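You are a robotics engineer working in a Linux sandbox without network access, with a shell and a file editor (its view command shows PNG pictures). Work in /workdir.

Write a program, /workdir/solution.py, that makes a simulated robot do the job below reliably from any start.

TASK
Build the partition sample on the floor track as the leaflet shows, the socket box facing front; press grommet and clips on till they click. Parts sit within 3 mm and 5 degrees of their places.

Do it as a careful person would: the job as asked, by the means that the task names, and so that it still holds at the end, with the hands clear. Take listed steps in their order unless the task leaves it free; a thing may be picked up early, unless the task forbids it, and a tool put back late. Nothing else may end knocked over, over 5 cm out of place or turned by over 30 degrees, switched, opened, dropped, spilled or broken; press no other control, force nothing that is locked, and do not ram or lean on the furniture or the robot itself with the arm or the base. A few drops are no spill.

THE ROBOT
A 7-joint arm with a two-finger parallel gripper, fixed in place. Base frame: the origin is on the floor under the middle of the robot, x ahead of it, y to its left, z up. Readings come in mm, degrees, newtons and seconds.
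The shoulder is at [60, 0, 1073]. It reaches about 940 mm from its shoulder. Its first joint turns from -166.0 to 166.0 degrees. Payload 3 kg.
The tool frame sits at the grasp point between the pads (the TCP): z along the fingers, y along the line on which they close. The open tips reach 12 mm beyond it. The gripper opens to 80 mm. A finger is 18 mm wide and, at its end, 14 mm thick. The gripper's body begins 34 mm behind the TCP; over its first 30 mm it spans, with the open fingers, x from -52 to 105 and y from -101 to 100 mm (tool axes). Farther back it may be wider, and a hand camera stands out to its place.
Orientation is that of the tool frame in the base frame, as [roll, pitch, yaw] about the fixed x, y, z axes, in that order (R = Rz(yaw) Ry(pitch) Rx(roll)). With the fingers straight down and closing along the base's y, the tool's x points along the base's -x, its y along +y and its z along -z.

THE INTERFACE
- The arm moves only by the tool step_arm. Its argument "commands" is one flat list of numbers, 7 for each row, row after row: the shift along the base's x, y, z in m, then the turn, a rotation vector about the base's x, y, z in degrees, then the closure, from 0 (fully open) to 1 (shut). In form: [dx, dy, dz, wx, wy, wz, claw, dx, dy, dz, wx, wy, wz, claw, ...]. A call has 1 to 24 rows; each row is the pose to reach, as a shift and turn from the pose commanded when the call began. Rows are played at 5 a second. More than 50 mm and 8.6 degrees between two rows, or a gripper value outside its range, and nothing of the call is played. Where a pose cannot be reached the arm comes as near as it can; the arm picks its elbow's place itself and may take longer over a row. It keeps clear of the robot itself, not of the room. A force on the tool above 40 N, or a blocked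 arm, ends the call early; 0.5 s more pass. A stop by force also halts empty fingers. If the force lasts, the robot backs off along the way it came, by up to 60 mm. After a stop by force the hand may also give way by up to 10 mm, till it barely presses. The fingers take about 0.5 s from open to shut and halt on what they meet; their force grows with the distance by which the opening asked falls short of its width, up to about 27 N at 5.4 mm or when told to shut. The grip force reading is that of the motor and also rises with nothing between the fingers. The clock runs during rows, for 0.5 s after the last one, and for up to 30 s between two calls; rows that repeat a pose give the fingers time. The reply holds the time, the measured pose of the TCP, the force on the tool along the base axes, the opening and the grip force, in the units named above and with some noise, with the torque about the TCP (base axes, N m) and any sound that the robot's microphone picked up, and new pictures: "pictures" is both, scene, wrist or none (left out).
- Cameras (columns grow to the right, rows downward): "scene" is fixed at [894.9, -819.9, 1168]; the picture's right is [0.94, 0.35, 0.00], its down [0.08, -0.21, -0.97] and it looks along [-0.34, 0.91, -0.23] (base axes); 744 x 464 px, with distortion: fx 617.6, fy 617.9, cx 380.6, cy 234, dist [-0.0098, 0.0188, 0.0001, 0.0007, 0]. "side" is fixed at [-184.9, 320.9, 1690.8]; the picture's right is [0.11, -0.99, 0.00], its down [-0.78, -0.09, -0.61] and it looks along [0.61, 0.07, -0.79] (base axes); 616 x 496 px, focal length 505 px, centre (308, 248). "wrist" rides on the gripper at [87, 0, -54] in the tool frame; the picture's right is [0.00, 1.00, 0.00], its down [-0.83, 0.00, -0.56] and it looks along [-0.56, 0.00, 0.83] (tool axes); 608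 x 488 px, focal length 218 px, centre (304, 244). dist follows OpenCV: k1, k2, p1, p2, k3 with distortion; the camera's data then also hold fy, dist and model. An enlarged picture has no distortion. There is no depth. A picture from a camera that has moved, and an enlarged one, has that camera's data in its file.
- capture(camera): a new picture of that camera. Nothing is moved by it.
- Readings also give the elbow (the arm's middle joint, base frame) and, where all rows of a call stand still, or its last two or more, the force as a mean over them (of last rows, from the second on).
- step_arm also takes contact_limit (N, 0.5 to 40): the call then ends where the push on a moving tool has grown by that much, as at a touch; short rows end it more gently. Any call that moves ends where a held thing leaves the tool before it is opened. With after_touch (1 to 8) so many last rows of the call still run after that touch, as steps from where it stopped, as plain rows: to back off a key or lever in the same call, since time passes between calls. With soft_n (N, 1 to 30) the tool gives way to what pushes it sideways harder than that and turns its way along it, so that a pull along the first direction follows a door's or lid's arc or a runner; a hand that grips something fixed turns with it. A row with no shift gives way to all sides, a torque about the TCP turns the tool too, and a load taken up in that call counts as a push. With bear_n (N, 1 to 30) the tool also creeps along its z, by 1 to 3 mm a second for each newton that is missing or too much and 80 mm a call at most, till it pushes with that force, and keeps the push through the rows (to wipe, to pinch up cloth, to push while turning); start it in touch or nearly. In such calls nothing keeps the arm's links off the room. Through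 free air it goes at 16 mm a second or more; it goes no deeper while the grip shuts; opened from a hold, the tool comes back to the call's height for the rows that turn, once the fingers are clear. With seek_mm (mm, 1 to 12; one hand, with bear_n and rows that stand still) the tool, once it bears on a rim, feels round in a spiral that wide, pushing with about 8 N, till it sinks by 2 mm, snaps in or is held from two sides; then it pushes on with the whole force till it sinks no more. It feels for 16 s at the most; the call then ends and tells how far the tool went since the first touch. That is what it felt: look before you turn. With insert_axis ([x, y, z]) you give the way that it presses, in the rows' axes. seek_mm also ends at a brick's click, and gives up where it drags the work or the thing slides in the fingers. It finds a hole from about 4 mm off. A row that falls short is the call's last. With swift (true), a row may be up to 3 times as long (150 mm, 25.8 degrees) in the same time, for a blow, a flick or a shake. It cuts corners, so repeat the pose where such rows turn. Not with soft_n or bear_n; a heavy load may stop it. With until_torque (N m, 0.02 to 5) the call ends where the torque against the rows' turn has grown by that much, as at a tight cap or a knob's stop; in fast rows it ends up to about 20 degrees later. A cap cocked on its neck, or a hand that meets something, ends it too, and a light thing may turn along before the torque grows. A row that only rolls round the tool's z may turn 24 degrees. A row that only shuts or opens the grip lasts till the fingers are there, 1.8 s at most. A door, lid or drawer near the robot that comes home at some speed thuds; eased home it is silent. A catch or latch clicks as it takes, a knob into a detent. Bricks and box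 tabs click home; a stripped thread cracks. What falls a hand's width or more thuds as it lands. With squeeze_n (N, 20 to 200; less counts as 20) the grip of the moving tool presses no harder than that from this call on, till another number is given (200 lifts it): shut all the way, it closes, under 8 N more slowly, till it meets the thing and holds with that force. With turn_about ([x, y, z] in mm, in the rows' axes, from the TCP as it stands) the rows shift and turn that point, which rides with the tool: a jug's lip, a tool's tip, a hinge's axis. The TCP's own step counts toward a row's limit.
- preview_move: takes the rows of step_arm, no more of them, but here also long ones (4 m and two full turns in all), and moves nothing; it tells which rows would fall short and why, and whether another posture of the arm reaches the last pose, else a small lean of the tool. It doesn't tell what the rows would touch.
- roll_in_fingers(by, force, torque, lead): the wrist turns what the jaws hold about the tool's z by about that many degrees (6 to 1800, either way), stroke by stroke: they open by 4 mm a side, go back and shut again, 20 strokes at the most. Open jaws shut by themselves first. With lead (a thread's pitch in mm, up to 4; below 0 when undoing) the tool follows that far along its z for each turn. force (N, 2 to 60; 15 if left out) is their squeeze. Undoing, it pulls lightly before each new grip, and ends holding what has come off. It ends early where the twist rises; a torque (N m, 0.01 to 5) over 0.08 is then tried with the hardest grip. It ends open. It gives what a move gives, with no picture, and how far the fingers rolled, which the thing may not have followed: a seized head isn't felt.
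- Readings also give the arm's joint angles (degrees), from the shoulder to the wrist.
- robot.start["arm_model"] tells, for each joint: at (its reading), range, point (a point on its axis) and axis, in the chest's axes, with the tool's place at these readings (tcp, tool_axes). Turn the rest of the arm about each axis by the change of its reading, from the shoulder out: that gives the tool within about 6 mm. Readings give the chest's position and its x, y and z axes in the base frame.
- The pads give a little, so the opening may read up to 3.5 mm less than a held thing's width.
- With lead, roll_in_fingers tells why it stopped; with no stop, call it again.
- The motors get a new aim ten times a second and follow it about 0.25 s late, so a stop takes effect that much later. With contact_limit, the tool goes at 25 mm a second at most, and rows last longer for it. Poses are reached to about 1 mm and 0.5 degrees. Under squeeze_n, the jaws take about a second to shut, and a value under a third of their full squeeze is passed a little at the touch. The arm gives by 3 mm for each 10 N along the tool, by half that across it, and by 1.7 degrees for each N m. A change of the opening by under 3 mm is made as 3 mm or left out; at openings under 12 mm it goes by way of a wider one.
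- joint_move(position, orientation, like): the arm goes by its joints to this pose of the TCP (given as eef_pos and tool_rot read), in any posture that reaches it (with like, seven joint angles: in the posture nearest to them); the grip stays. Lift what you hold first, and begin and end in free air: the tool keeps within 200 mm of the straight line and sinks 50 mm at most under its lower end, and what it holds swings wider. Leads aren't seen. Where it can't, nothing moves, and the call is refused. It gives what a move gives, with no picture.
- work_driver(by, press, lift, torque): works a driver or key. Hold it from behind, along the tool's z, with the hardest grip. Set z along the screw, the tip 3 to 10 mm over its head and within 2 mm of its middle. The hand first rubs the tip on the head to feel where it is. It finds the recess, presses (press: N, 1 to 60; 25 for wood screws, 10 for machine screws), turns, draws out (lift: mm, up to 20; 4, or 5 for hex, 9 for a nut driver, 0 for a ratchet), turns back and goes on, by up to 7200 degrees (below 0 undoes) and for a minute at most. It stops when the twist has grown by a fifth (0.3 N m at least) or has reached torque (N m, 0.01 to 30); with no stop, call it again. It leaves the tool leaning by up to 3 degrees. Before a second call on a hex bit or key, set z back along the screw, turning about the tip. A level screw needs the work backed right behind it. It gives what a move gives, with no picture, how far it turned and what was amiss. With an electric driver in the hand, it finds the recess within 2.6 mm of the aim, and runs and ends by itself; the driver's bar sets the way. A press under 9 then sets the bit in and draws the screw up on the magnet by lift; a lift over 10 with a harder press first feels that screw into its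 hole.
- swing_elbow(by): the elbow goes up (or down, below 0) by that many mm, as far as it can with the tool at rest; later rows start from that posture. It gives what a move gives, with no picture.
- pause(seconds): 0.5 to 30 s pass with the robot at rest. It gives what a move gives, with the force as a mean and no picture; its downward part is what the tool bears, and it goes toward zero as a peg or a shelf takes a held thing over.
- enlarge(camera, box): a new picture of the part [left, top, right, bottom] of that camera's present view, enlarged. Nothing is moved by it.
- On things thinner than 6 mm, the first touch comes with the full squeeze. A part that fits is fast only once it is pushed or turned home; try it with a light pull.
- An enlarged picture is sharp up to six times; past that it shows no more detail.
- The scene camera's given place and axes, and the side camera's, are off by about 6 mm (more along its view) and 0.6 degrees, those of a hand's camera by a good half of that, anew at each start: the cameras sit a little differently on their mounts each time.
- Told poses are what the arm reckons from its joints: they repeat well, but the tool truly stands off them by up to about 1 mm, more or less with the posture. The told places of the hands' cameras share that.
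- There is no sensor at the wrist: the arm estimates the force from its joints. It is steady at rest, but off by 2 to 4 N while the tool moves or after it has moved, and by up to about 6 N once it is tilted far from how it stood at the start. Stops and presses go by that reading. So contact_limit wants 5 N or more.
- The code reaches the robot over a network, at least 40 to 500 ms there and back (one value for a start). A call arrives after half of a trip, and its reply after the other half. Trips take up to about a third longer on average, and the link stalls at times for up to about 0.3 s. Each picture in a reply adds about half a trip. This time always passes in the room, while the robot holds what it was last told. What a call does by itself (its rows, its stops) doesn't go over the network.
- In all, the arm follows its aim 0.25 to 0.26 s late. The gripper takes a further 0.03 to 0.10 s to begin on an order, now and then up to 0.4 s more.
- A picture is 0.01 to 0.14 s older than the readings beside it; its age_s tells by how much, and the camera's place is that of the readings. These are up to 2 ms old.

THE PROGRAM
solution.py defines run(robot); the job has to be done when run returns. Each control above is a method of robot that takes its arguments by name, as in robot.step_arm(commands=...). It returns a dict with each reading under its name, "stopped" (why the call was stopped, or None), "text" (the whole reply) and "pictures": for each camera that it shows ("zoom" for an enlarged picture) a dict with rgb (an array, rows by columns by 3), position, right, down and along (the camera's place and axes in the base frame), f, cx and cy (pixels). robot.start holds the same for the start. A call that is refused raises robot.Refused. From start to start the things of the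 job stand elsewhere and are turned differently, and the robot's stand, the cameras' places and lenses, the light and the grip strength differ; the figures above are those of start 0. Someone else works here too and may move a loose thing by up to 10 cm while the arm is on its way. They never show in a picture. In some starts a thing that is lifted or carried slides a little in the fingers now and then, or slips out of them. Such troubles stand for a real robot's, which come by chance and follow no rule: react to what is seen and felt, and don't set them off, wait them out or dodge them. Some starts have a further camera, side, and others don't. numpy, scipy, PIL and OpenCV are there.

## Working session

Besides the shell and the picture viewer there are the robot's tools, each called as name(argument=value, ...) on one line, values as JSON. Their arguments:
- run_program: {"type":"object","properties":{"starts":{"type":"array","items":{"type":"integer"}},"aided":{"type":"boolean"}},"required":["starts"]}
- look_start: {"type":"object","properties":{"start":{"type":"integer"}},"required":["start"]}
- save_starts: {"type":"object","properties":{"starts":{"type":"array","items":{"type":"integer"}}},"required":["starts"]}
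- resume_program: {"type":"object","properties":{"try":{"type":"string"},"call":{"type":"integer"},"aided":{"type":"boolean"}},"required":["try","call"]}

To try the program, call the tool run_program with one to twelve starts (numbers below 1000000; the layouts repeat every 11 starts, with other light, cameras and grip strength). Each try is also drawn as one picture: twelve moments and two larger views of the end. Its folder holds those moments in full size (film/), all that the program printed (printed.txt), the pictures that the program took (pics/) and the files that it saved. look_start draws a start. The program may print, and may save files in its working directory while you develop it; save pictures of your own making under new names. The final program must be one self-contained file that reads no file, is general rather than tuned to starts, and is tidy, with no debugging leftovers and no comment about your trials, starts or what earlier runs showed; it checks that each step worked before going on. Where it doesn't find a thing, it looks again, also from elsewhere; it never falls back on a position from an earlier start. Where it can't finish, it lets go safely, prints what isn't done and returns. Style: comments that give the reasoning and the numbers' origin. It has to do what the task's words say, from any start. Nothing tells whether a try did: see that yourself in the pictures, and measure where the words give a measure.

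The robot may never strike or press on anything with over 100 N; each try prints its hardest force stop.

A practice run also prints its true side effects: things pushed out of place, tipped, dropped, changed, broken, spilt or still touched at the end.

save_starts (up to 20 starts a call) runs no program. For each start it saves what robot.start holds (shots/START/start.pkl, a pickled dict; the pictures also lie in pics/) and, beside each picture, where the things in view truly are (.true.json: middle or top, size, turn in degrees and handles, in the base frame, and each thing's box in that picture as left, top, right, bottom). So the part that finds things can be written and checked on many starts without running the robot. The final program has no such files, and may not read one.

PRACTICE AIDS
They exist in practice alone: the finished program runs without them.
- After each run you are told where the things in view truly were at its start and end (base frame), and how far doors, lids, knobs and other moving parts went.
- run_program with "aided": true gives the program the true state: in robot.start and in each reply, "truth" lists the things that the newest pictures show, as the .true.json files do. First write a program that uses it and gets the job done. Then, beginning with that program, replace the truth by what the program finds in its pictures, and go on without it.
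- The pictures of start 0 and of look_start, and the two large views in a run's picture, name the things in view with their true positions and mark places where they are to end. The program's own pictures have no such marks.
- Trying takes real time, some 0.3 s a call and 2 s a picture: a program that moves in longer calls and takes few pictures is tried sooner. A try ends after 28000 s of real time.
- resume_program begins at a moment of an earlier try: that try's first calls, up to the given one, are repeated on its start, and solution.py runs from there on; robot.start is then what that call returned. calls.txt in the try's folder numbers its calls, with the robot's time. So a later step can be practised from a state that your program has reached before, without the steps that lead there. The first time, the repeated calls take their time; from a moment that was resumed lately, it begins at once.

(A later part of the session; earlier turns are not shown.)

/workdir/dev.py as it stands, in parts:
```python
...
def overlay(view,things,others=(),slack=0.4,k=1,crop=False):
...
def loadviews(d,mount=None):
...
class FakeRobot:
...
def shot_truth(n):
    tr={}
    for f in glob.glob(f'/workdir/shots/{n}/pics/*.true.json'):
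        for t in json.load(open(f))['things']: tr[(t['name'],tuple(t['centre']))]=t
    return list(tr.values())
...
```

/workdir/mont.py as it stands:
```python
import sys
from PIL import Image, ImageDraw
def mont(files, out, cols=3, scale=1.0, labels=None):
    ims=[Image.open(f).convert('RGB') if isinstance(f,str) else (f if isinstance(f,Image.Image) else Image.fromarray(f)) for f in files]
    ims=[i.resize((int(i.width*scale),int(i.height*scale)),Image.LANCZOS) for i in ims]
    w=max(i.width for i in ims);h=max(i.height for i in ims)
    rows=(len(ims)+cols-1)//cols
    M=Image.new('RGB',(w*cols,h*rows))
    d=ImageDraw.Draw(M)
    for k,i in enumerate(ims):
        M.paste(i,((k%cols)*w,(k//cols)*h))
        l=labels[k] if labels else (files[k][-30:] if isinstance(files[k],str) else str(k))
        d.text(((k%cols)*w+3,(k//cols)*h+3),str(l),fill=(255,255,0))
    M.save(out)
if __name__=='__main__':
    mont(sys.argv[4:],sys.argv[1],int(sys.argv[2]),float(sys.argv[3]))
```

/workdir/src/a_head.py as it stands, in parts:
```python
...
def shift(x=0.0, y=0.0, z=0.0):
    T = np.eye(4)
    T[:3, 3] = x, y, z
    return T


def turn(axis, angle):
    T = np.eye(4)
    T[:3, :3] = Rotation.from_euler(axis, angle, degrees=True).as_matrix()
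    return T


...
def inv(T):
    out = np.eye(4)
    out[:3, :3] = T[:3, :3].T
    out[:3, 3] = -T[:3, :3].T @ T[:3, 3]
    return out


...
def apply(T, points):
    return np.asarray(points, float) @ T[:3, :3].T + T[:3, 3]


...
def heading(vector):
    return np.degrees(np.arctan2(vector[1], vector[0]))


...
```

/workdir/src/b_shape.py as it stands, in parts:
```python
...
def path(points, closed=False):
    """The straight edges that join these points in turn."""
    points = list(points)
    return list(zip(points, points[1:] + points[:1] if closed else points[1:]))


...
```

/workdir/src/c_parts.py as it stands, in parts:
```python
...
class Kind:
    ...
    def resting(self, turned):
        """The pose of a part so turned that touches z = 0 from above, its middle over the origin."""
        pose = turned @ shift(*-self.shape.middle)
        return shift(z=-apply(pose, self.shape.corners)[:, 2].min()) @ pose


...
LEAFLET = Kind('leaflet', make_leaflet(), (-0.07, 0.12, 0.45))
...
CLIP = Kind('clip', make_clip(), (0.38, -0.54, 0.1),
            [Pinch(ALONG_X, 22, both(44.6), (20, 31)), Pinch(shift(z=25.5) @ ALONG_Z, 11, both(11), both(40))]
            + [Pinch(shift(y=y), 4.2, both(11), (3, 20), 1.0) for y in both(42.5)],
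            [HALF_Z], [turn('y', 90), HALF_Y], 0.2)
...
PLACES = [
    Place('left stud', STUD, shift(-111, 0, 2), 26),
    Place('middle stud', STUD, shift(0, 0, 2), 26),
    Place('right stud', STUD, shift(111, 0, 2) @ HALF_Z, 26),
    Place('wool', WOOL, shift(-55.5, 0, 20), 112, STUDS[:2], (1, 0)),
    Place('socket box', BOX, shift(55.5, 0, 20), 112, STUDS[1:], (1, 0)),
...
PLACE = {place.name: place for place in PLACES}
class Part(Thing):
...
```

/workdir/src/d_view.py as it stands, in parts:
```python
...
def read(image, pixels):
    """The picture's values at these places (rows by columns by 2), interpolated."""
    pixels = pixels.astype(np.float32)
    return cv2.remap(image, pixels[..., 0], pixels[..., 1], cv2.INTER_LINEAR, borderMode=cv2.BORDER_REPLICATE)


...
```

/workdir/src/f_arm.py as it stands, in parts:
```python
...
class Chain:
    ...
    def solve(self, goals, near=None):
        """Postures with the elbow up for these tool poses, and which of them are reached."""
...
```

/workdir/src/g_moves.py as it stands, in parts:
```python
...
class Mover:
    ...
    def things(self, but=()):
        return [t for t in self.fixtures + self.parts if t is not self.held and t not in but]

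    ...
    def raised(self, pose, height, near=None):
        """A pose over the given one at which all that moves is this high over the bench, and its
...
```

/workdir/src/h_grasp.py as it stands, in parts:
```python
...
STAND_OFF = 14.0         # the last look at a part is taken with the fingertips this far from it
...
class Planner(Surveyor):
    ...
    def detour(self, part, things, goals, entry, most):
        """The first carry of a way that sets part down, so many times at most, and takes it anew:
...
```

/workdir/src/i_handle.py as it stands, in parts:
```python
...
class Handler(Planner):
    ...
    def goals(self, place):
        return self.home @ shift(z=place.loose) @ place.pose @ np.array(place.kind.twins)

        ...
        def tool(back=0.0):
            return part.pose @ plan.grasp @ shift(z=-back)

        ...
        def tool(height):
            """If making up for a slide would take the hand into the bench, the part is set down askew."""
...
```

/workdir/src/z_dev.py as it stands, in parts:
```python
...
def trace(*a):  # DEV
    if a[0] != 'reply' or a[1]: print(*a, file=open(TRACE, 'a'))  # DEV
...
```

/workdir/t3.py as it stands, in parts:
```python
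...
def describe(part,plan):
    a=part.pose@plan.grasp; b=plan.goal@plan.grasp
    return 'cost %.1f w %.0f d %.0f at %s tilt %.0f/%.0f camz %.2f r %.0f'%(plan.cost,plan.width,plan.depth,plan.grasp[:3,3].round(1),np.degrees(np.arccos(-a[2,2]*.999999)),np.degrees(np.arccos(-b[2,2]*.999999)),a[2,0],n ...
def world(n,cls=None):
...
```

```bash
cd /workdir && ls runs/014_start29 | head; python3 - <<'E'
import re
L=open('runs/014_start29/calls.txt').read().splitlines()
n=0
for l in L:
    if 'enlarge' in l:
        n+=1
        if n in (22,23,24,31,32,33,34,35,36): print('view',n,l)
print('\n'.join(L[150:175]))
E
python3 - <<'E'
import sys; sys.path.insert(0,'/workdir')
from dev import *
V=loadviews('014_start29')
for n in (23,31,32,33,34):
    v=V[n-1]; print(n,v.tool[:3,3],v.tool[:3,2],v.tool[:3,0],v.width)
r=FakeRobot(7); print(r.start['text'][:1500])
for t in shot_truth(7): print(t)
E
```

```text
calls.txt
film
film.png
pics
printed.txt
solution.py
trace.txt
views.pkl
view 22 92 200.5 s enlarge
view 23 97 214.3 s enlarge
view 24 106 236.0 s enlarge
view 31 146 301.6 s enlarge
view 32 149 305.5 s enlarge
view 33 158 320.1 s enlarge
view 34 161 324.0 s enlarge
view 35 170 339.5 s enlarge
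view 36 173 343.5 s enlarge
151 307.9 s step_arm
152 308.8 s step_arm
153 309.8 s step_arm
154 314.1 s step_arm
155 316.9 s step_arm
156 318.8 s step_arm
157 319.9 s pause
158 320.1 s enlarge
159 322.7 s step_arm
160 323.8 s pause
161 324.0 s enlarge
162 325.0 s step_arm
163 327.4 s step_arm
164 328.5 s step_arm
165 329.6 s step_arm
166 333.6 s step_arm
167 336.4 s step_arm
168 338.2 s step_arm
169 339.4 s pause
170 339.5 s enlarge
171 342.2 s step_arm
172 343.3 s pause
173 343.5 s enlarge
174 344.5 s step_arm
175 347.2 s step_arm
23 [734.9 322.  937. ] [ 0.15  0.21 -0.97] [-0.56 -0.79 -0.26] 63.9
31 [736.9 324.7 936.2] [ 0.1   0.15 -0.98] [-0.56 -0.81 -0.18] 63.6
32 [736.9 324.7 897.1] [ 0.11  0.14 -0.98] [-0.55 -0.82 -0.18] 63.6
33 [736.7 324.4 936. ] [ 0.1   0.15 -0.98] [-0.58 -0.8  -0.18] 63.6
34 [736.2 324.3 895.5] [ 0.1   0.14 -0.99] [-0.56 -0.81 -0.17] 63.6
time_s: 0.0
eef_pos: [348.2, -182.3, 1067.8]
tool_rot: [180.0, 0.0, 179.9]
wrist_force: [0.0, 0.0, 0.0]
ft_torque: [0.0, 0.0, 0.0]
width: 80.2
grasp_force: 0.1
joint angles: [-29.0, -37.6, -3.1, 154.2, -2.1, 63.3, -30.4]
elbow: [-53.9, 58.1, 1373.9]
chest position: [-0.1, -0.2, 1072.9]
chest axes: [[1.0, -0.0004, 0.0], [0.0004, 1.0, 0.0], [0.0, 0.0, 1.0]]
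{'name': 'steel stud', 'centre': [748.0, 341.0, 805.0], 'size': [35.0, 48.0, 130.0], 'yaw': -125.0, 'tilt': 0, 'foot_top_z': [740.0, 870.0], 'box': [154, 242, 196, 341]}
{'name': 'steel stud', 'centre': [436.0, 323.0, 805.0], 'size': [35.0, 48.0, 130.0], 'yaw': 60.0, 'tilt': 0, 'foot_top_z': [740.0, 870.0], 'box': [358, 273, 405, 384]}
{'name': 'steel stud', 'centre': [283.0, 420.0, 805.0], 'size': [35.0, 48.0, 130.0], 'yaw': -2.0, 'tilt': 0, 'foot_top_z': [740.0, 870.0], 'box': [454, 329, 506, 465]}
{'name': 'wool slab', 'centre': [628.0, 141.0, 793.0], 'size': [73.0, 46.0, 107.0], 'yaw': -176.0, 'tilt': 0, 'foot_top_z': [740.0, 847.0], 'box': [290, 227, 341, 284]}
{'name': 'blue socket box', 'centre': [580.0, -168.0, 782.0], 'size': [74.0, 47.0, 85.0], 'yaw': -60.0, 'tilt': 0, 'foot_top_z': [740.0, 825.0], 'box': [393, 197, 422, 244]}
{'name': 'head track', 'centre': [320.0, 88.0, 757.0], 'size': [262.0, 53.0, 34.0], 'yaw': -108.0, 'tilt': 0, 'foot_top_z': [740.0, 774.0], 'box': [443, 268, 559, 342]}
{'name': 'white conduit', 'centre': [445.0, -200.0, 793.0], 'size': [20.0, 20.0, 90.0], 'yaw': 180.0, 'tilt': 0, 'foot_top_z': [748.0, 838.0], 'box': [470, 194, 482, 232]}
{'name': 'green plasterboard', 'centre': [488.0, 425.0, 815.0], 'size': [262.0, 12.0, 134.0], 'yaw': -90.0, 'tilt': 0, 'foot_top_z': [748.0, 882.0], 'box': [232, 257, 358, 471]}
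{'name': 'pink plasterboard', 'centre': [552.0, 425.0, 815.0], 'size': [262.0, 12.0, 134.0], 'yaw': -90.0, 'tilt': 0, 'foot_top_z': [748.0, 882.0], 'box': [177, 251, 316, 455]}
{'name': 'black grommet', 'centre': [489.0, -299.0, 748.0], 'size': [35.0, 35.0, 16.0], 'yaw': 37.0, 'tilt': 0, 'foot_top_z': [740.0, 756.0], 'box': [458, 215, 471, 226]}
{'name': 'orange clip', 'centre': [286.0, -246.0, 751.0], 'size': [22.0, 89.0, 31.0], 'yaw': 29.0, 'tilt': 90, 'foot_top_z': [740.0, 762.0], 'box': [540, 227, 573, 254]}
{'name': 'orange clip', 'centre': [635.0, -67.0, 751.0], 'size': [22.0, 89.0, 31.0], 'yaw': -95.0, 'tilt': 90, 'foot_top_z': [740.0, 762.0], 'box': [341, 233, 387, 256]}
```

```bash
cd /workdir && cp solution.py good_014.py && cat > solution.py <<'E'
import numpy as np
from scipy.spatial.transform import Rotation
def run(robot):
    r=robot.start
    R=Rotation.from_euler('xyz',r['tool_rot'],degrees=True).as_matrix()
    c=1-64/80
    print(r['text'])
    for k in range(16):
        r=robot.step_arm(commands=list(R[:,2]*0.002)+[0,0,0,c]+list(R[:,2]*0.002)+[0,0,0,c])
        f=r['wrist_force']
        r=robot.pause(seconds=0.5)
        print(k,r['eef_pos'],f,r['wrist_force'],r['ft_torque'],r['joint angles'],r['stopped'])
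    r=robot.step_arm(commands=[0,0,0,0,0,0,c],pictures='both')
    robot.capture(camera='scene')
E
```

```text
(no output)
```

resume_program(try="014_start29", call=161, aided=true)

```text
start 29: the program ran to its end; ended at 361 s after 34 calls; force stops 0; side effects: ps leaflet is still touched; picture: runs/015_start29/film.png
truly, at the start (base frame, mm): steel stud middle [748.0, 341.0, 805.0], turned -125.0 degrees; steel stud middle [436.0, 324.0, 805.0], turned 61.0 degrees; steel stud middle [283.0, 420.0, 805.0], turned -2.0 degrees; wool slab middle [628.0, 141.0, 793.0], turned -176.0 degrees; blue socket box middle [580.0, -168.0, 782.0], turned -60.0 degrees; head track middle [320.0, 88.0, 757.0], turned -108.0 degrees; white conduit middle [445.0, -200.0, 793.0], turned -180.0 degrees; green plasterboard middle [488.0, 425.0, 815.0], turned -90.0 degrees; pink plasterboard middle [552.0, 425.0, 815.0], turned -90.0 degrees; black grommet middle [489.0, -299.0, 748.0], turned 37.0 degrees; orange clip middle [287.0, -246.0, 751.0], turned 29.0 degrees; orange clip middle [635.0, -67.0, 751.0], turned -95.0 degrees
truly, at the end (base frame, mm): steel stud middle [748.0, 341.0, 805.0], turned -125.0 degrees; steel stud middle [480.0, 100.0, 825.0], turned -91.0 degrees; steel stud middle [480.0, 211.0, 825.0], turned -89.0 degrees; wool slab middle [628.0, 141.0, 793.0], turned -176.0 degrees; blue socket box middle [580.0, -168.0, 782.0], turned -60.0 degrees; head track middle [320.0, 88.0, 757.0], turned -108.0 degrees; white conduit middle [445.0, -200.0, 793.0], turned -180.0 degrees; green plasterboard middle [488.0, 425.0, 815.0], turned -90.0 degrees; pink plasterboard middle [552.0, 425.0, 815.0], turned -90.0 degrees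; black grommet middle [489.0, -299.0, 748.0], turned 37.0 degrees; orange clip middle [287.0, -246.0, 751.0], turned 29.0 degrees; orange clip middle [635.0, -67.0, 751.0], turned -95.0 degrees; leaflet middle [828.0, 68.0, 873.0], turned -89.0 degrees
2.52 times; it has an f, cx and cy of its own
0 [736.2, 324.3, 893.5] [-0.7, -1.5, 1.5] [-0.7, -1.5, 1.4] [0.12, -0.23, 0.14] [20.8, 43.0, 5.1, 83.8, 2.0, 44.9, -32.8] None
1 [736.8, 325.0, 891.6] [0.3, -0.9, 0.7] [0.4, -0.9, 0.7] [0.03, -0.11, 0.14] [20.8, 43.4, 5.1, 83.5, 2.0, 44.9, -32.7] None
2 [737.0, 324.7, 889.4] [0.4, -0.8, 0.7] [0.5, -0.7, 0.6] [0.06, -0.05, 0.14] [20.9, 43.5, 5.1, 83.6, 2.0, 44.7, -32.7] None
3 [736.6, 324.8, 887.9] [-0.1, -0.9, 1.0] [-0.2, -0.7, 1.0] [0.04, -0.15, 0.08] [21.0, 43.6, 5.0, 83.7, 1.9, 44.3, -32.6] None
4 [737.7, 325.7, 886.2] [-0.5, -0.6, 1.4] [-0.4, -0.4, 1.2] [-0.01, -0.19, 0.1] [21.0, 43.9, 5.0, 83.4, 1.9, 44.3, -32.6] None
5 [737.4, 325.5, 883.7] [-0.5, -0.8, 1.3] [-1.0, -0.8, 1.2] [0.02, -0.23, 0.07] [21.0, 44.1, 5.0, 83.4, 1.9, 44.1, -32.6] None
6 [737.4, 325.6, 882.2] [-1.2, -1.0, 1.1] [-1.3, -1.1, 1.1] [0.03, -0.29, 0.04] [21.0, 44.3, 5.0, 83.5, 1.9, 43.9, -32.6] None
7 [738.5, 326.3, 879.9] [-1.3, -0.8, 2.2] [-0.9, -1.1, 1.4] [0.06, -0.2, 0.12] [21.0, 44.7, 5.0, 83.0, 1.8, 44.0, -32.6] None
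8 [738.2, 326.2, 878.2] [-0.9, -1.7, 2.3] [-0.9, -1.7, 2.2] [0.11, -0.22, 0.11] [21.1, 44.8, 5.0, 83.1, 1.8, 43.7, -32.6] None
9 [738.6, 327.0, 875.9] [0.1, -2.0, 1.2] [-0.8, -1.9, 1.9] [0.2, -0.25, 0.15] [21.0, 45.2, 5.1, 82.9, 1.9, 43.4, -32.6] None
10 [738.5, 327.3, 874.2] [-0.2, -1.7, 2.7] [-0.3, -1.7, 2.6] [0.18, -0.21, 0.09] [21.0, 45.3, 5.1, 83.0, 1.9, 43.2, -32.5] None
11 [738.8, 327.5, 871.8] [0.7, -1.1, 1.4] [0.0, -1.2, 1.5] [0.16, -0.13, 0.09] [21.0, 45.5, 5.1, 82.9, 1.9, 43.1, -32.6] None
12 [739.4, 328.2, 870.3] [-0.2, -0.9, 2.3] [-0.4, -0.9, 2.2] [0.1, -0.16, 0.06] [21.1, 45.8, 5.1, 82.6, 1.8, 43.0, -32.5] None
13 [739.6, 327.9, 868.0] [0.7, -1.0, 2.2] [0.2, -1.1, 2.2] [0.08, -0.05, 0.13] [21.1, 46.1, 5.1, 82.6, 1.9, 42.9, -32.5] None
14 [739.0, 328.6, 865.5] [0.6, -1.0, 1.9] [0.7, -1.0, 1.4] [0.09, 0.04, 0.11] [21.1, 46.3, 5.2, 82.5, 1.9, 42.8, -32.6] None
15 [739.0, 328.6, 864.1] [0.5, -1.0, 2.4] [0.4, -0.9, 2.4] [0.05, -0.04, 0.12] [21.1, 46.4, 5.1, 82.6, 1.8, 42.5, -32.5] None
```

```bash
cd /workdir && cp good_014.py solution.py; ls runs/015_start29 runs/015_start29/film runs/015_start29/pics | head -50; grep -n "leaflet" runs/014_start29/trace.txt | head; grep -n calibrated runs/014_start29/trace.txt
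```

```text
runs/015_start29:
calls.txt
film
film.png
pics
printed.txt
solution.py

runs/015_start29/film:
00_0s.png
01_17s.png
02_36s.png
03_66s.png
04_86s.png
05_137s.png
06_167s.png
07_198s.png
08_240s.png
09_298s.png
10_348s.png
11_361s.png

runs/015_start29/pics:
192_zoom.json
192_zoom.png
227_scene.json
227_scene.png
227_wrist.json
227_wrist.png
228_scene.json
228_scene.png
15:hunt leaflet 0.94 [915.13  89.48 872.51] like 0.78
16:hunt leaflet 0.31 [709.59  58.83 871.51] like 0.32
17:hunt leaflet 0.24 [ 711.88 -195.52  871.52] like 0.28
18:hunt leaflet 0.23 [647.17 182.22 871.61] like 0.28
19:hunt leaflet 0.23 [646.84 181.71 871.7 ] like 0.28
20:hunt leaflet 0.22 [646.6  149.81 872.56] like 0.41
21:hunt leaflet 0.16 [ 766.35 -245.8   872.04] like 0.16
32:calibrated [480.33 100.18 757.39] -90.02494039195876 [ 2.33 -3.02  0.23  0.43  0.74 -0.08] Agreement(share=0.7918686309674464, count=7729, offered=7729)
```

View /workdir/runs/015_start29/film.png

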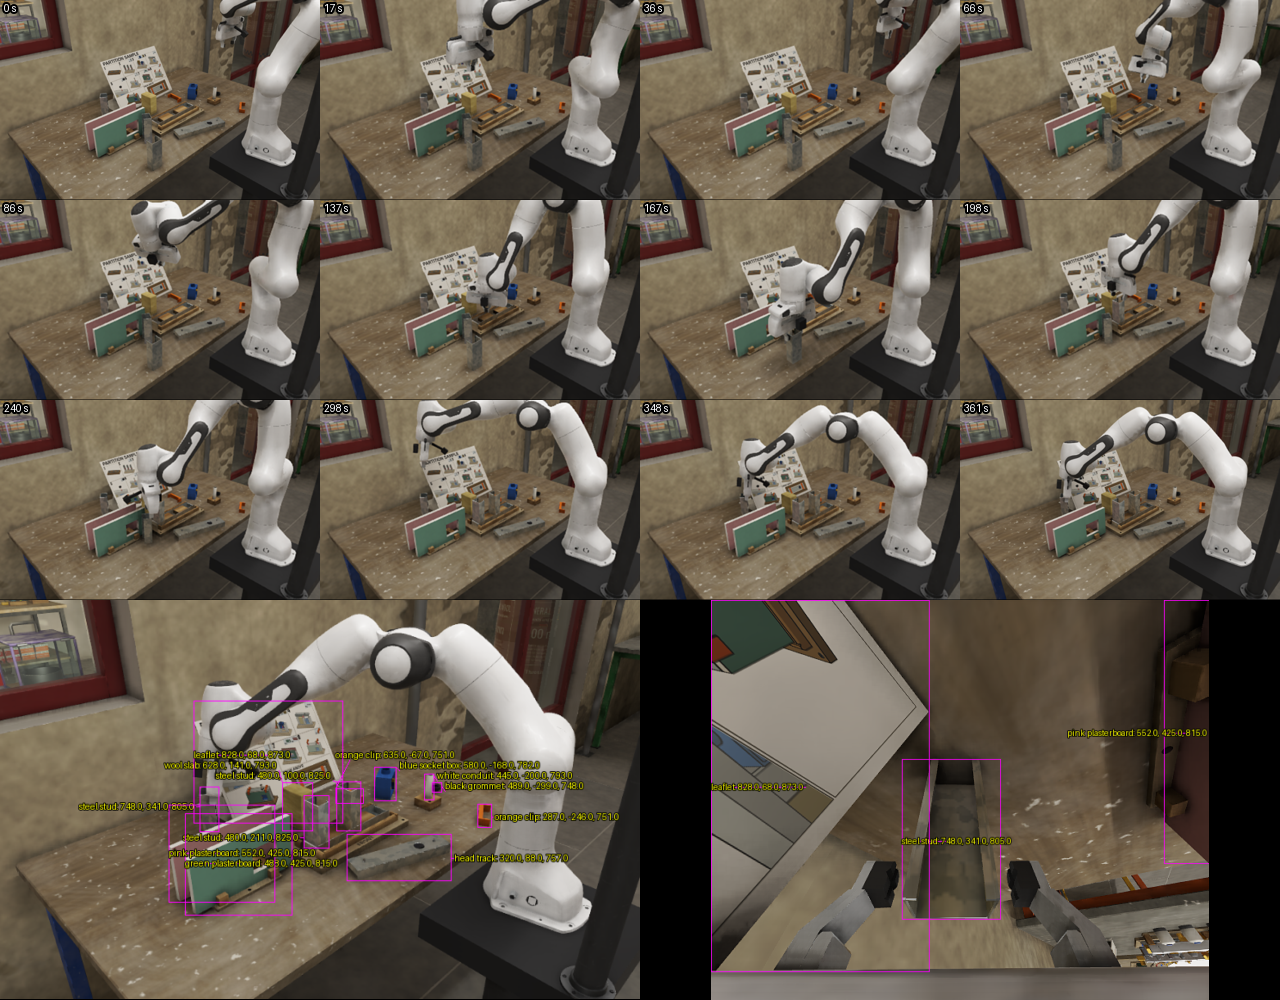

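```bash
cd /workdir && for d in runs/014_* runs/013_*; do echo $d $(grep -m1 "hunt leaflet" $d/trace.txt); done; python3 - <<'E'
from dev import *
for n in range(11):
    for t in shot_truth(n):
        if 'leaflet' in t['name']: print(n,t)
E
```

```text
runs/014_start28 hunt leaflet 0.85 [670.09 639.5 875.51] like 0.79
runs/014_start29 hunt leaflet 0.94 [915.13 89.48 872.51] like 0.78
runs/014_start30 hunt leaflet 0.88 [609.18 733.89 873.89] like 0.78
runs/014_start31 hunt leaflet 0.88 [572.19 683.86 876.32] like 0.75
runs/014_start47 hunt leaflet 0.87 [665.65 715.57 875.08] like 0.75
runs/014_start48 hunt leaflet 0.73 [770.86 724.41 880.23] like 0.70
runs/013_start34 hunt leaflet 0.87 [224.66 877.63 878.07] like 0.73
runs/013_start35 hunt leaflet 0.84 [ 791.68 -536.98 874.82] like 0.62
runs/013_start36 hunt leaflet 0.54 [-87.09 780.49 874.16] like 0.23
runs/013_start37 hunt leaflet 0.82 [767.22 724.64 880.74] like 0.68
6 {'name': 'leaflet', 'centre': [670.0, 638.0, 873.0], 'size': [420.0, 193.0, 265.0], 'yaw': -42.0, 'tilt': 0, 'foot_top_z': [740.0, 1005.0], 'box': [471, 150, 643, 324]}
```

```bash
cd /workdir && cat > t22.py <<'E'
from dev import *
V=loadviews('014_start29')
import re
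txt=open('runs/014_start29/trace.txt').read()
print(txt[:2500])
mount=V[20].mount
for v in V: v.mount=mount
ims=[]
for n in (8,9,10,11):
    v=V[n-1]
    a=Part(LEAFLET,shift(814,65,740)@turn('z',-86)); b=Part(LEAFLET,shift(915,89.5,740)@turn('z',-86))
    ims.append(overlay(v,[a,b]))
cv2.imwrite('v/a.png',cv2.cvtColor(np.vstack([np.hstack([cv2.resize(i,(608,488)) for i in ims[k:k+2]]) for k in (0,2)]),cv2.COLOR_RGB2BGR))
E
python3 t22.py
```

```text
travel 1 15 1 room 25 [ 41.1 -30.  -21.1 136.5 -11.1  72.3   9.8]
hunt floor track 0.75 [487.45  94.05 764.69] like 1.00
hunt floor track 0.33 [579.93 567.7  763.  ] like 1.00
travel 1 16 1 room 25 [ 44.2  34.7 -12.1  62.7  26.3  87.3  77.2]
travel 1 11 1 room 25 [ 54.4 -16.   -4.8 128.8  -1.1  67.2  50.7]
travel 1 12 1 room 25 [ 36.7  17.9 -24.7  86.6  11.7  96.4  11.3]
travel 1 13 1 room 25 [ 23.9 -49.9 -17.8 152.1 -13.8  77.2  16.3]
reply {'out of reach, approached as far as the arm can': 'row 1'}
travel 1 13 1 room 25 [ 14.6  18.1 -34.9  88.5   3.5  95.2 -20.5]
reply {'out of reach, approached as far as the arm can': 'row 1'}
travel 1 12 1 room 25 [-46.9 -18.9  -1.3 131.5  -0.3  67.6 -47.7]
travel 1 16 1 room 25 [-22.  -10.5  13.7 111.8  18.2  65.1 -51.7]
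reply {'out of reach, approached as far as the arm can': 'row 1'}
travel 1 11 1 room 25 [-24.  -14.5  41.9 112.6  -3.5  62.6  41.4]
hunt leaflet 0.94 [915.13  89.48 872.51] like 0.78
hunt leaflet 0.31 [709.59  58.83 871.51] like 0.32
hunt leaflet 0.24 [ 711.88 -195.52  871.52] like 0.28
hunt leaflet 0.23 [647.17 182.22 871.61] like 0.28
hunt leaflet 0.23 [646.84 181.71 871.7 ] like 0.28
hunt leaflet 0.22 [646.6  149.81 872.56] like 0.41
hunt leaflet 0.16 [ 766.35 -245.8   872.04] like 0.16
travel 1 12 1 room 25 [ -3.1 -35.3  18.3 163.9  16.4  41.  -11.9]
travel 1 16 1 room 25 [-17.6   2.3   9.8 139.5  34.1  55.5  44.8]
reply {'out of reach, approached as far as the arm can': 'row 1'}
travel 1 12 1 room 25 [ 26.9 -30.9  17.  151.3 -13.4  58.4  95.3]
reply {'out of reach, approached as far as the arm can': 'row 1'}
travel 1 25 1 room 25 [  43.   -10.9  -49.7  139.4   12.6   55.  -116.7]
travel 1 11 1 room 25 [ 52.4 -10.5 -12.1 128.6 -29.2  78.  -52.2]
reply {'out of reach, approached as far as the arm can': 'row 1'}
travel 1 15 1 room 25 [ 18.3  24.   -5.4 105.5   1.9  80.6  -1.7]
front [np.float64(0.19890776477903782), np.float64(0.03975148970835054)]
calibrated [480.33 100.18 757.39] -90.02494039195876 [ 2.33 -3.02  0.23  0.43  0.74 -0.08] Agreement(share=0.7918686309674464, count=7729, offered=7729)
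hunt green board 0.77 [488.46 425.32 814.55] like 0.35
hunt green board 0.40 [552.51 425.2  814.74] like 0.09
hunt green board 0.19 [731.56 137.38 813.98] like 0.16
inspect green board 0.77 lead 3.5 []
found green board [488.46 425.32 814.55] -90.04542363826118 [0. 0. 1.]
hunt pink board 0.83 [552.49 425.22 814.75] like 0.38
hunt pink board 0.12 [402.58  68.03 813.89] like 0.13
hunt pink board 0.11 [402.5
```

View /workdir/v/a.png

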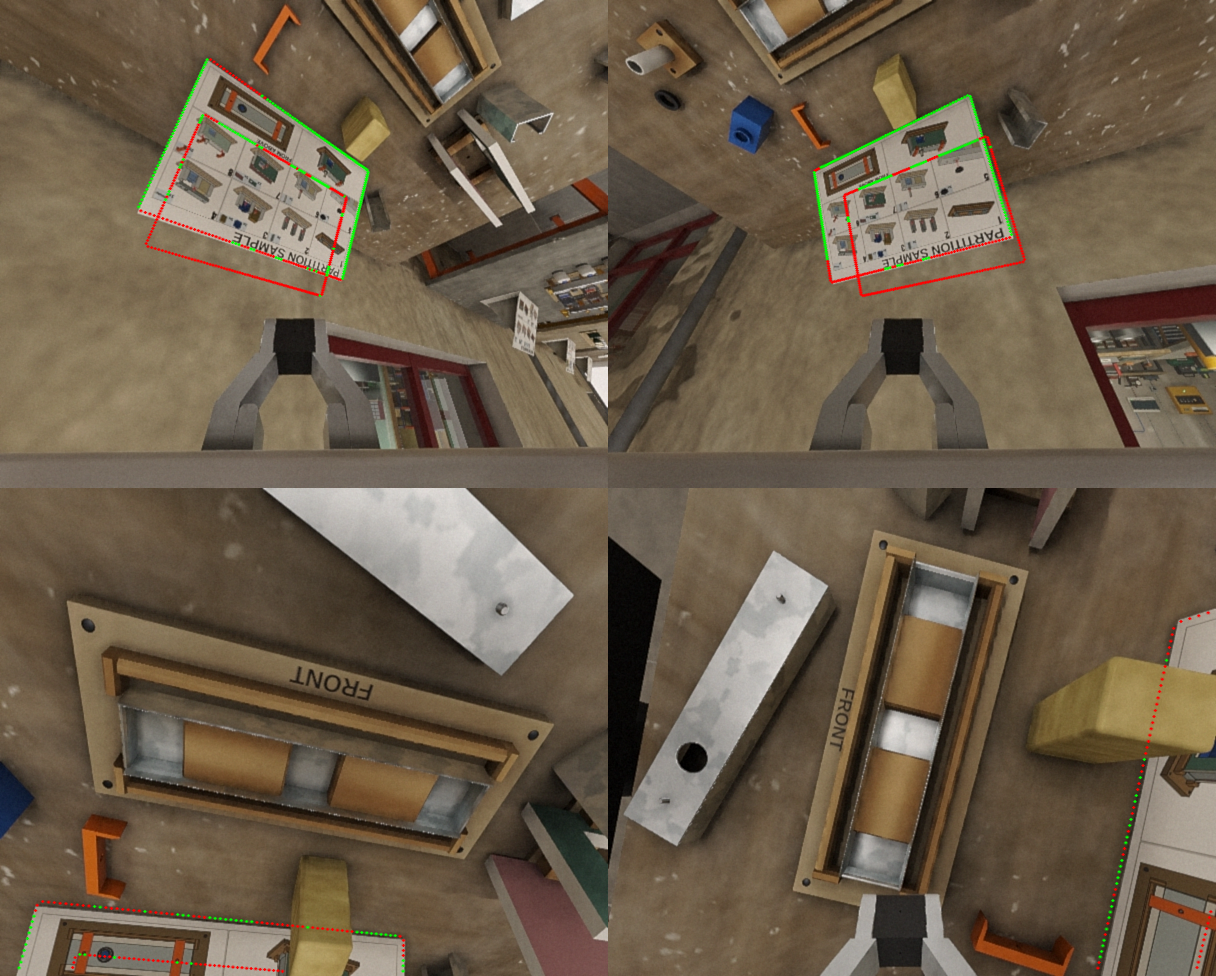

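```bash
cd /workdir && grep "^found clip\|^calibrated" runs/014_start31/trace.txt runs/014_start30/trace.txt; cat > t23.py <<'E'
from t3 import *
def finish(m,B,upto):
    loose=list(m.parts)
    for place in PLACES:
        if place.name==upto: break
        p=[q for q in loose if q.kind is place.kind][0]; p.pose=B@place.pose; loose.remove(p); m.built[place.name]=p
    return loose
if __name__=='__main__':
    m,B=world(9,Builder); loose=finish(m,B,'left clip')
    for p in loose: print(p.kind.name,p.middle,apply(inv(B),p.middle))
    clip=min(loose,key=lambda p:np.linalg.norm(p.middle-(507,349,751)))
    clip.pose=shift(506.87,348.56,m.bench)@turn('z',75)@CLIP.resting(turn('y',90))
    print(apply(inv(B),clip.middle))
    for yaw in (75,-105,-15,165):
        clip.pose=shift(506.87,348.56,m.bench)@turn('z',yaw)@CLIP.resting(turn('y',90))
        t=time.time(); place=PLACE['left clip']
        d=m.detour(clip,m.things([clip]),m.goals(place),place.entry,1)
        print(yaw,describe(clip,d[0]) if d else None,time.time()-t)
        if d:
            tool=clip.pose@d[0].grasp
            for z in (0,40,80,120,160,200):
                j,ok=m.chain.solve([shift(z=z)@tool]); print('   ',z,ok,j[0])
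E
python3 t23.py
```

```text
runs/014_start31/trace.txt:calibrated [339.16 480.98 757.49] -44.97362899867131 [-1.85  1.62 -4.46  0.26  0.12  0.25] Agreement(share=0.8134923590969538, count=7785, offered=7785)
runs/014_start31/trace.txt:found clip [478.54 287.99 750.54] -164.55537255059303 [-1.  0.  0.]
runs/014_start31/trace.txt:found clip [503.89 154.24 750.2 ] -174.84856785309498 [-1.  0.  0.]
runs/014_start31/trace.txt:found clip [506.87 348.56 751.61] -15.040097541990017 [-1. -0. -0.]
runs/014_start30/trace.txt:calibrated [338.51 551.84 756.58] -44.99565731272588 [ 1.92  0.78 -6.77 -0.13  0.19  0.15] Agreement(share=0.8121723586593529, count=7461, offered=7461)
runs/014_start30/trace.txt:found clip [524.7  425.55 749.53] -134.41680217431062 [-1. -0. -0.]
runs/014_start30/trace.txt:found clip [574.07 231.12 749.61] -156.51843317701983 [-1.  0. -0.]
clip [478.  288.  750.5] [234.32 -37.96  -7.  ]
clip [504.  154.  750.5] [ 347.46 -114.33   -7.  ]
[211.91  25.27  -7.  ]
75 None 2.6836209297180176
-105 None 0.39578723907470703
-15 cost 15.0 w 4 d 10 at [-17.4 -42.5  10.6] tilt 30/48 camz -0.50 r 530 3.149177312850952
    0 [ True] [  29.78   37.39    0.21  111.76   25.14   55.76 -153.91]
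    40 [ True] [  29.6    32.36    0.13  113.14   24.1    59.15 -152.29]
    80 [ True] [  29.39   27.67    0.08  113.81   23.12   62.89 -150.63]
    120 [ True] [  29.15   23.39    0.06  113.77   22.23   66.95 -148.97]
    160 [ True] [  28.91   19.55    0.04  113.02   21.47   71.28 -147.33]
    200 [ True] [  28.66   16.21    0.03  111.55   20.85   75.84 -145.71]
165 None 0.4326167106628418
```

```bash
cd /workdir && cat > t24.py <<'E'
from t23 import *
m,B=world(9,Builder); loose=finish(m,B,'left clip')
clip=min(loose,key=lambda p:np.linalg.norm(p.middle-(507,349,751)))
print(m.chain.low,m.chain.high)
place=PLACE['left clip']
for yaw in (-105.04,-15.04,-20,-10):
    clip.pose=shift(506.87,348.56,m.bench+1)@turn('z',yaw)@CLIP.resting(turn('y',90))
    print(heading(clip.pose[:3,0]),heading(clip.pose[:3,2]))
    d=m.detour(clip,m.things([clip]),m.goals(place),place.entry,1)
    print(yaw,describe(clip,d[0]) if d else None)
    if d:
        tool=clip.pose@d[0].grasp; back=tool@shift(z=-d[0].depth-STAND_OFF)
        print(m.raised(shift(z=40)@back,162))
        for z in (0,40,80,120,160,200):
            j,ok=m.chain.solve([shift(z=z)@back]); print('   ',z,ok,j[0])
E
python3 t24.py
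```

```text
[-155.  -90. -155.   36. -155.  -24. -200.] [155.  90. 155. 165. 155. 170. 110.]
-105.04 -105.04
-105.04 None
-15.04 -15.04
-15.04 cost 15.0 w 4 d 10 at [-17.4 -42.5  10.6] tilt 30/48 camz -0.50 r 530
(array([[  0.84,  -0.26,  -0.48, 502.43],
       [ -0.22,  -0.97,   0.13, 305.75],
       [ -0.5 ,   0.  ,  -0.87, 916.43],
       [  0.  ,   0.  ,   0.  ,   1.  ]]), array([  28.15,   21.87,    0.04,  111.29,   21.22,   70.92, -148.08]))
    0 [ True] [  28.82   35.71    0.15  110.6    23.9    58.56 -153.09]
    40 [ True] [  28.63   30.93    0.1   111.59   22.97   62.11 -151.53]
    80 [ True] [  28.41   26.52    0.07  111.87   22.1    65.98 -149.95]
    120 [ True] [  28.19   22.54    0.05  111.44   21.34   70.15 -148.36]
    160 [ True] [  27.95   19.03    0.04  110.29   20.71   74.56 -146.79]
    200 [ True] [  27.72   16.04    0.03  108.43   20.21   79.18 -145.24]
-19.999999999999996 -19.999999999999996
-20 cost 15.1 w 4 d 10 at [-17.4 -42.5  10.6] tilt 30/48 camz -0.50 r 528
(array([[  0.81,  -0.34,  -0.47, 498.75],
       [ -0.3 ,  -0.94,   0.17, 306.29],
       [ -0.5 ,   0.  ,  -0.87, 916.43],
       [  0.  ,   0.  ,   0.  ,   1.  ]]), array([  27.98,   20.55,    0.05,  113.59,   23.49,   68.7 , -145.05]))
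    0 [ True] [  28.73   34.69    0.18  112.71   26.75   56.43 -150.77]
    40 [ True] [  28.52   29.82    0.11  113.76   25.62   59.94 -148.98]
    80 [ True] [  28.28   25.31    0.08  114.1    24.57   63.78 -147.17]
    120 [ True] [  28.02   21.24    0.05  113.73   23.64   67.93 -145.38]
    160 [ True] [  27.76   17.63    0.04  112.65   22.86   72.32 -143.61]
    200 [ True] [  27.49   14.53    0.04  110.85   22.23   76.92 -141.87]
-9.999999999999998 -9.999999999999998
-10 cost 15.0 w 4 d 10 at [-17.4 -42.5  10.6] tilt 30/48 camz -0.50 r 532
(array([[  0.85,  -0.17,  -0.49, 506.21],
       [ -0.15,  -0.98,   0.09, 305.52],
       [ -0.5 ,   0.  ,  -0.87, 916.43],
       [  0.  ,   0.  ,   0.  ,   1.  ]]), array([  28.41,   23.21,    0.04,  108.97,   18.94,   73.05, -151.19]))
    0 [ True] [  29.     36.75    0.13  108.46   21.12   60.64 -155.55]
    40 [ True] [  28.84   32.06    0.08  109.4    20.36   64.2  -154.2 ]
    80 [ True] [  28.65   27.74    0.06  109.63   19.66   68.09 -152.83]
    120 [ True] [  28.45   23.86    0.04  109.14   19.04   72.27 -151.44]
    160 [ True] [  28.25   20.44    0.03  107.93   18.54   76.7  -150.06]
    200 [ True] [  28.04   17.54    0.03  106.     18.15   81.35 -148.68]
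```

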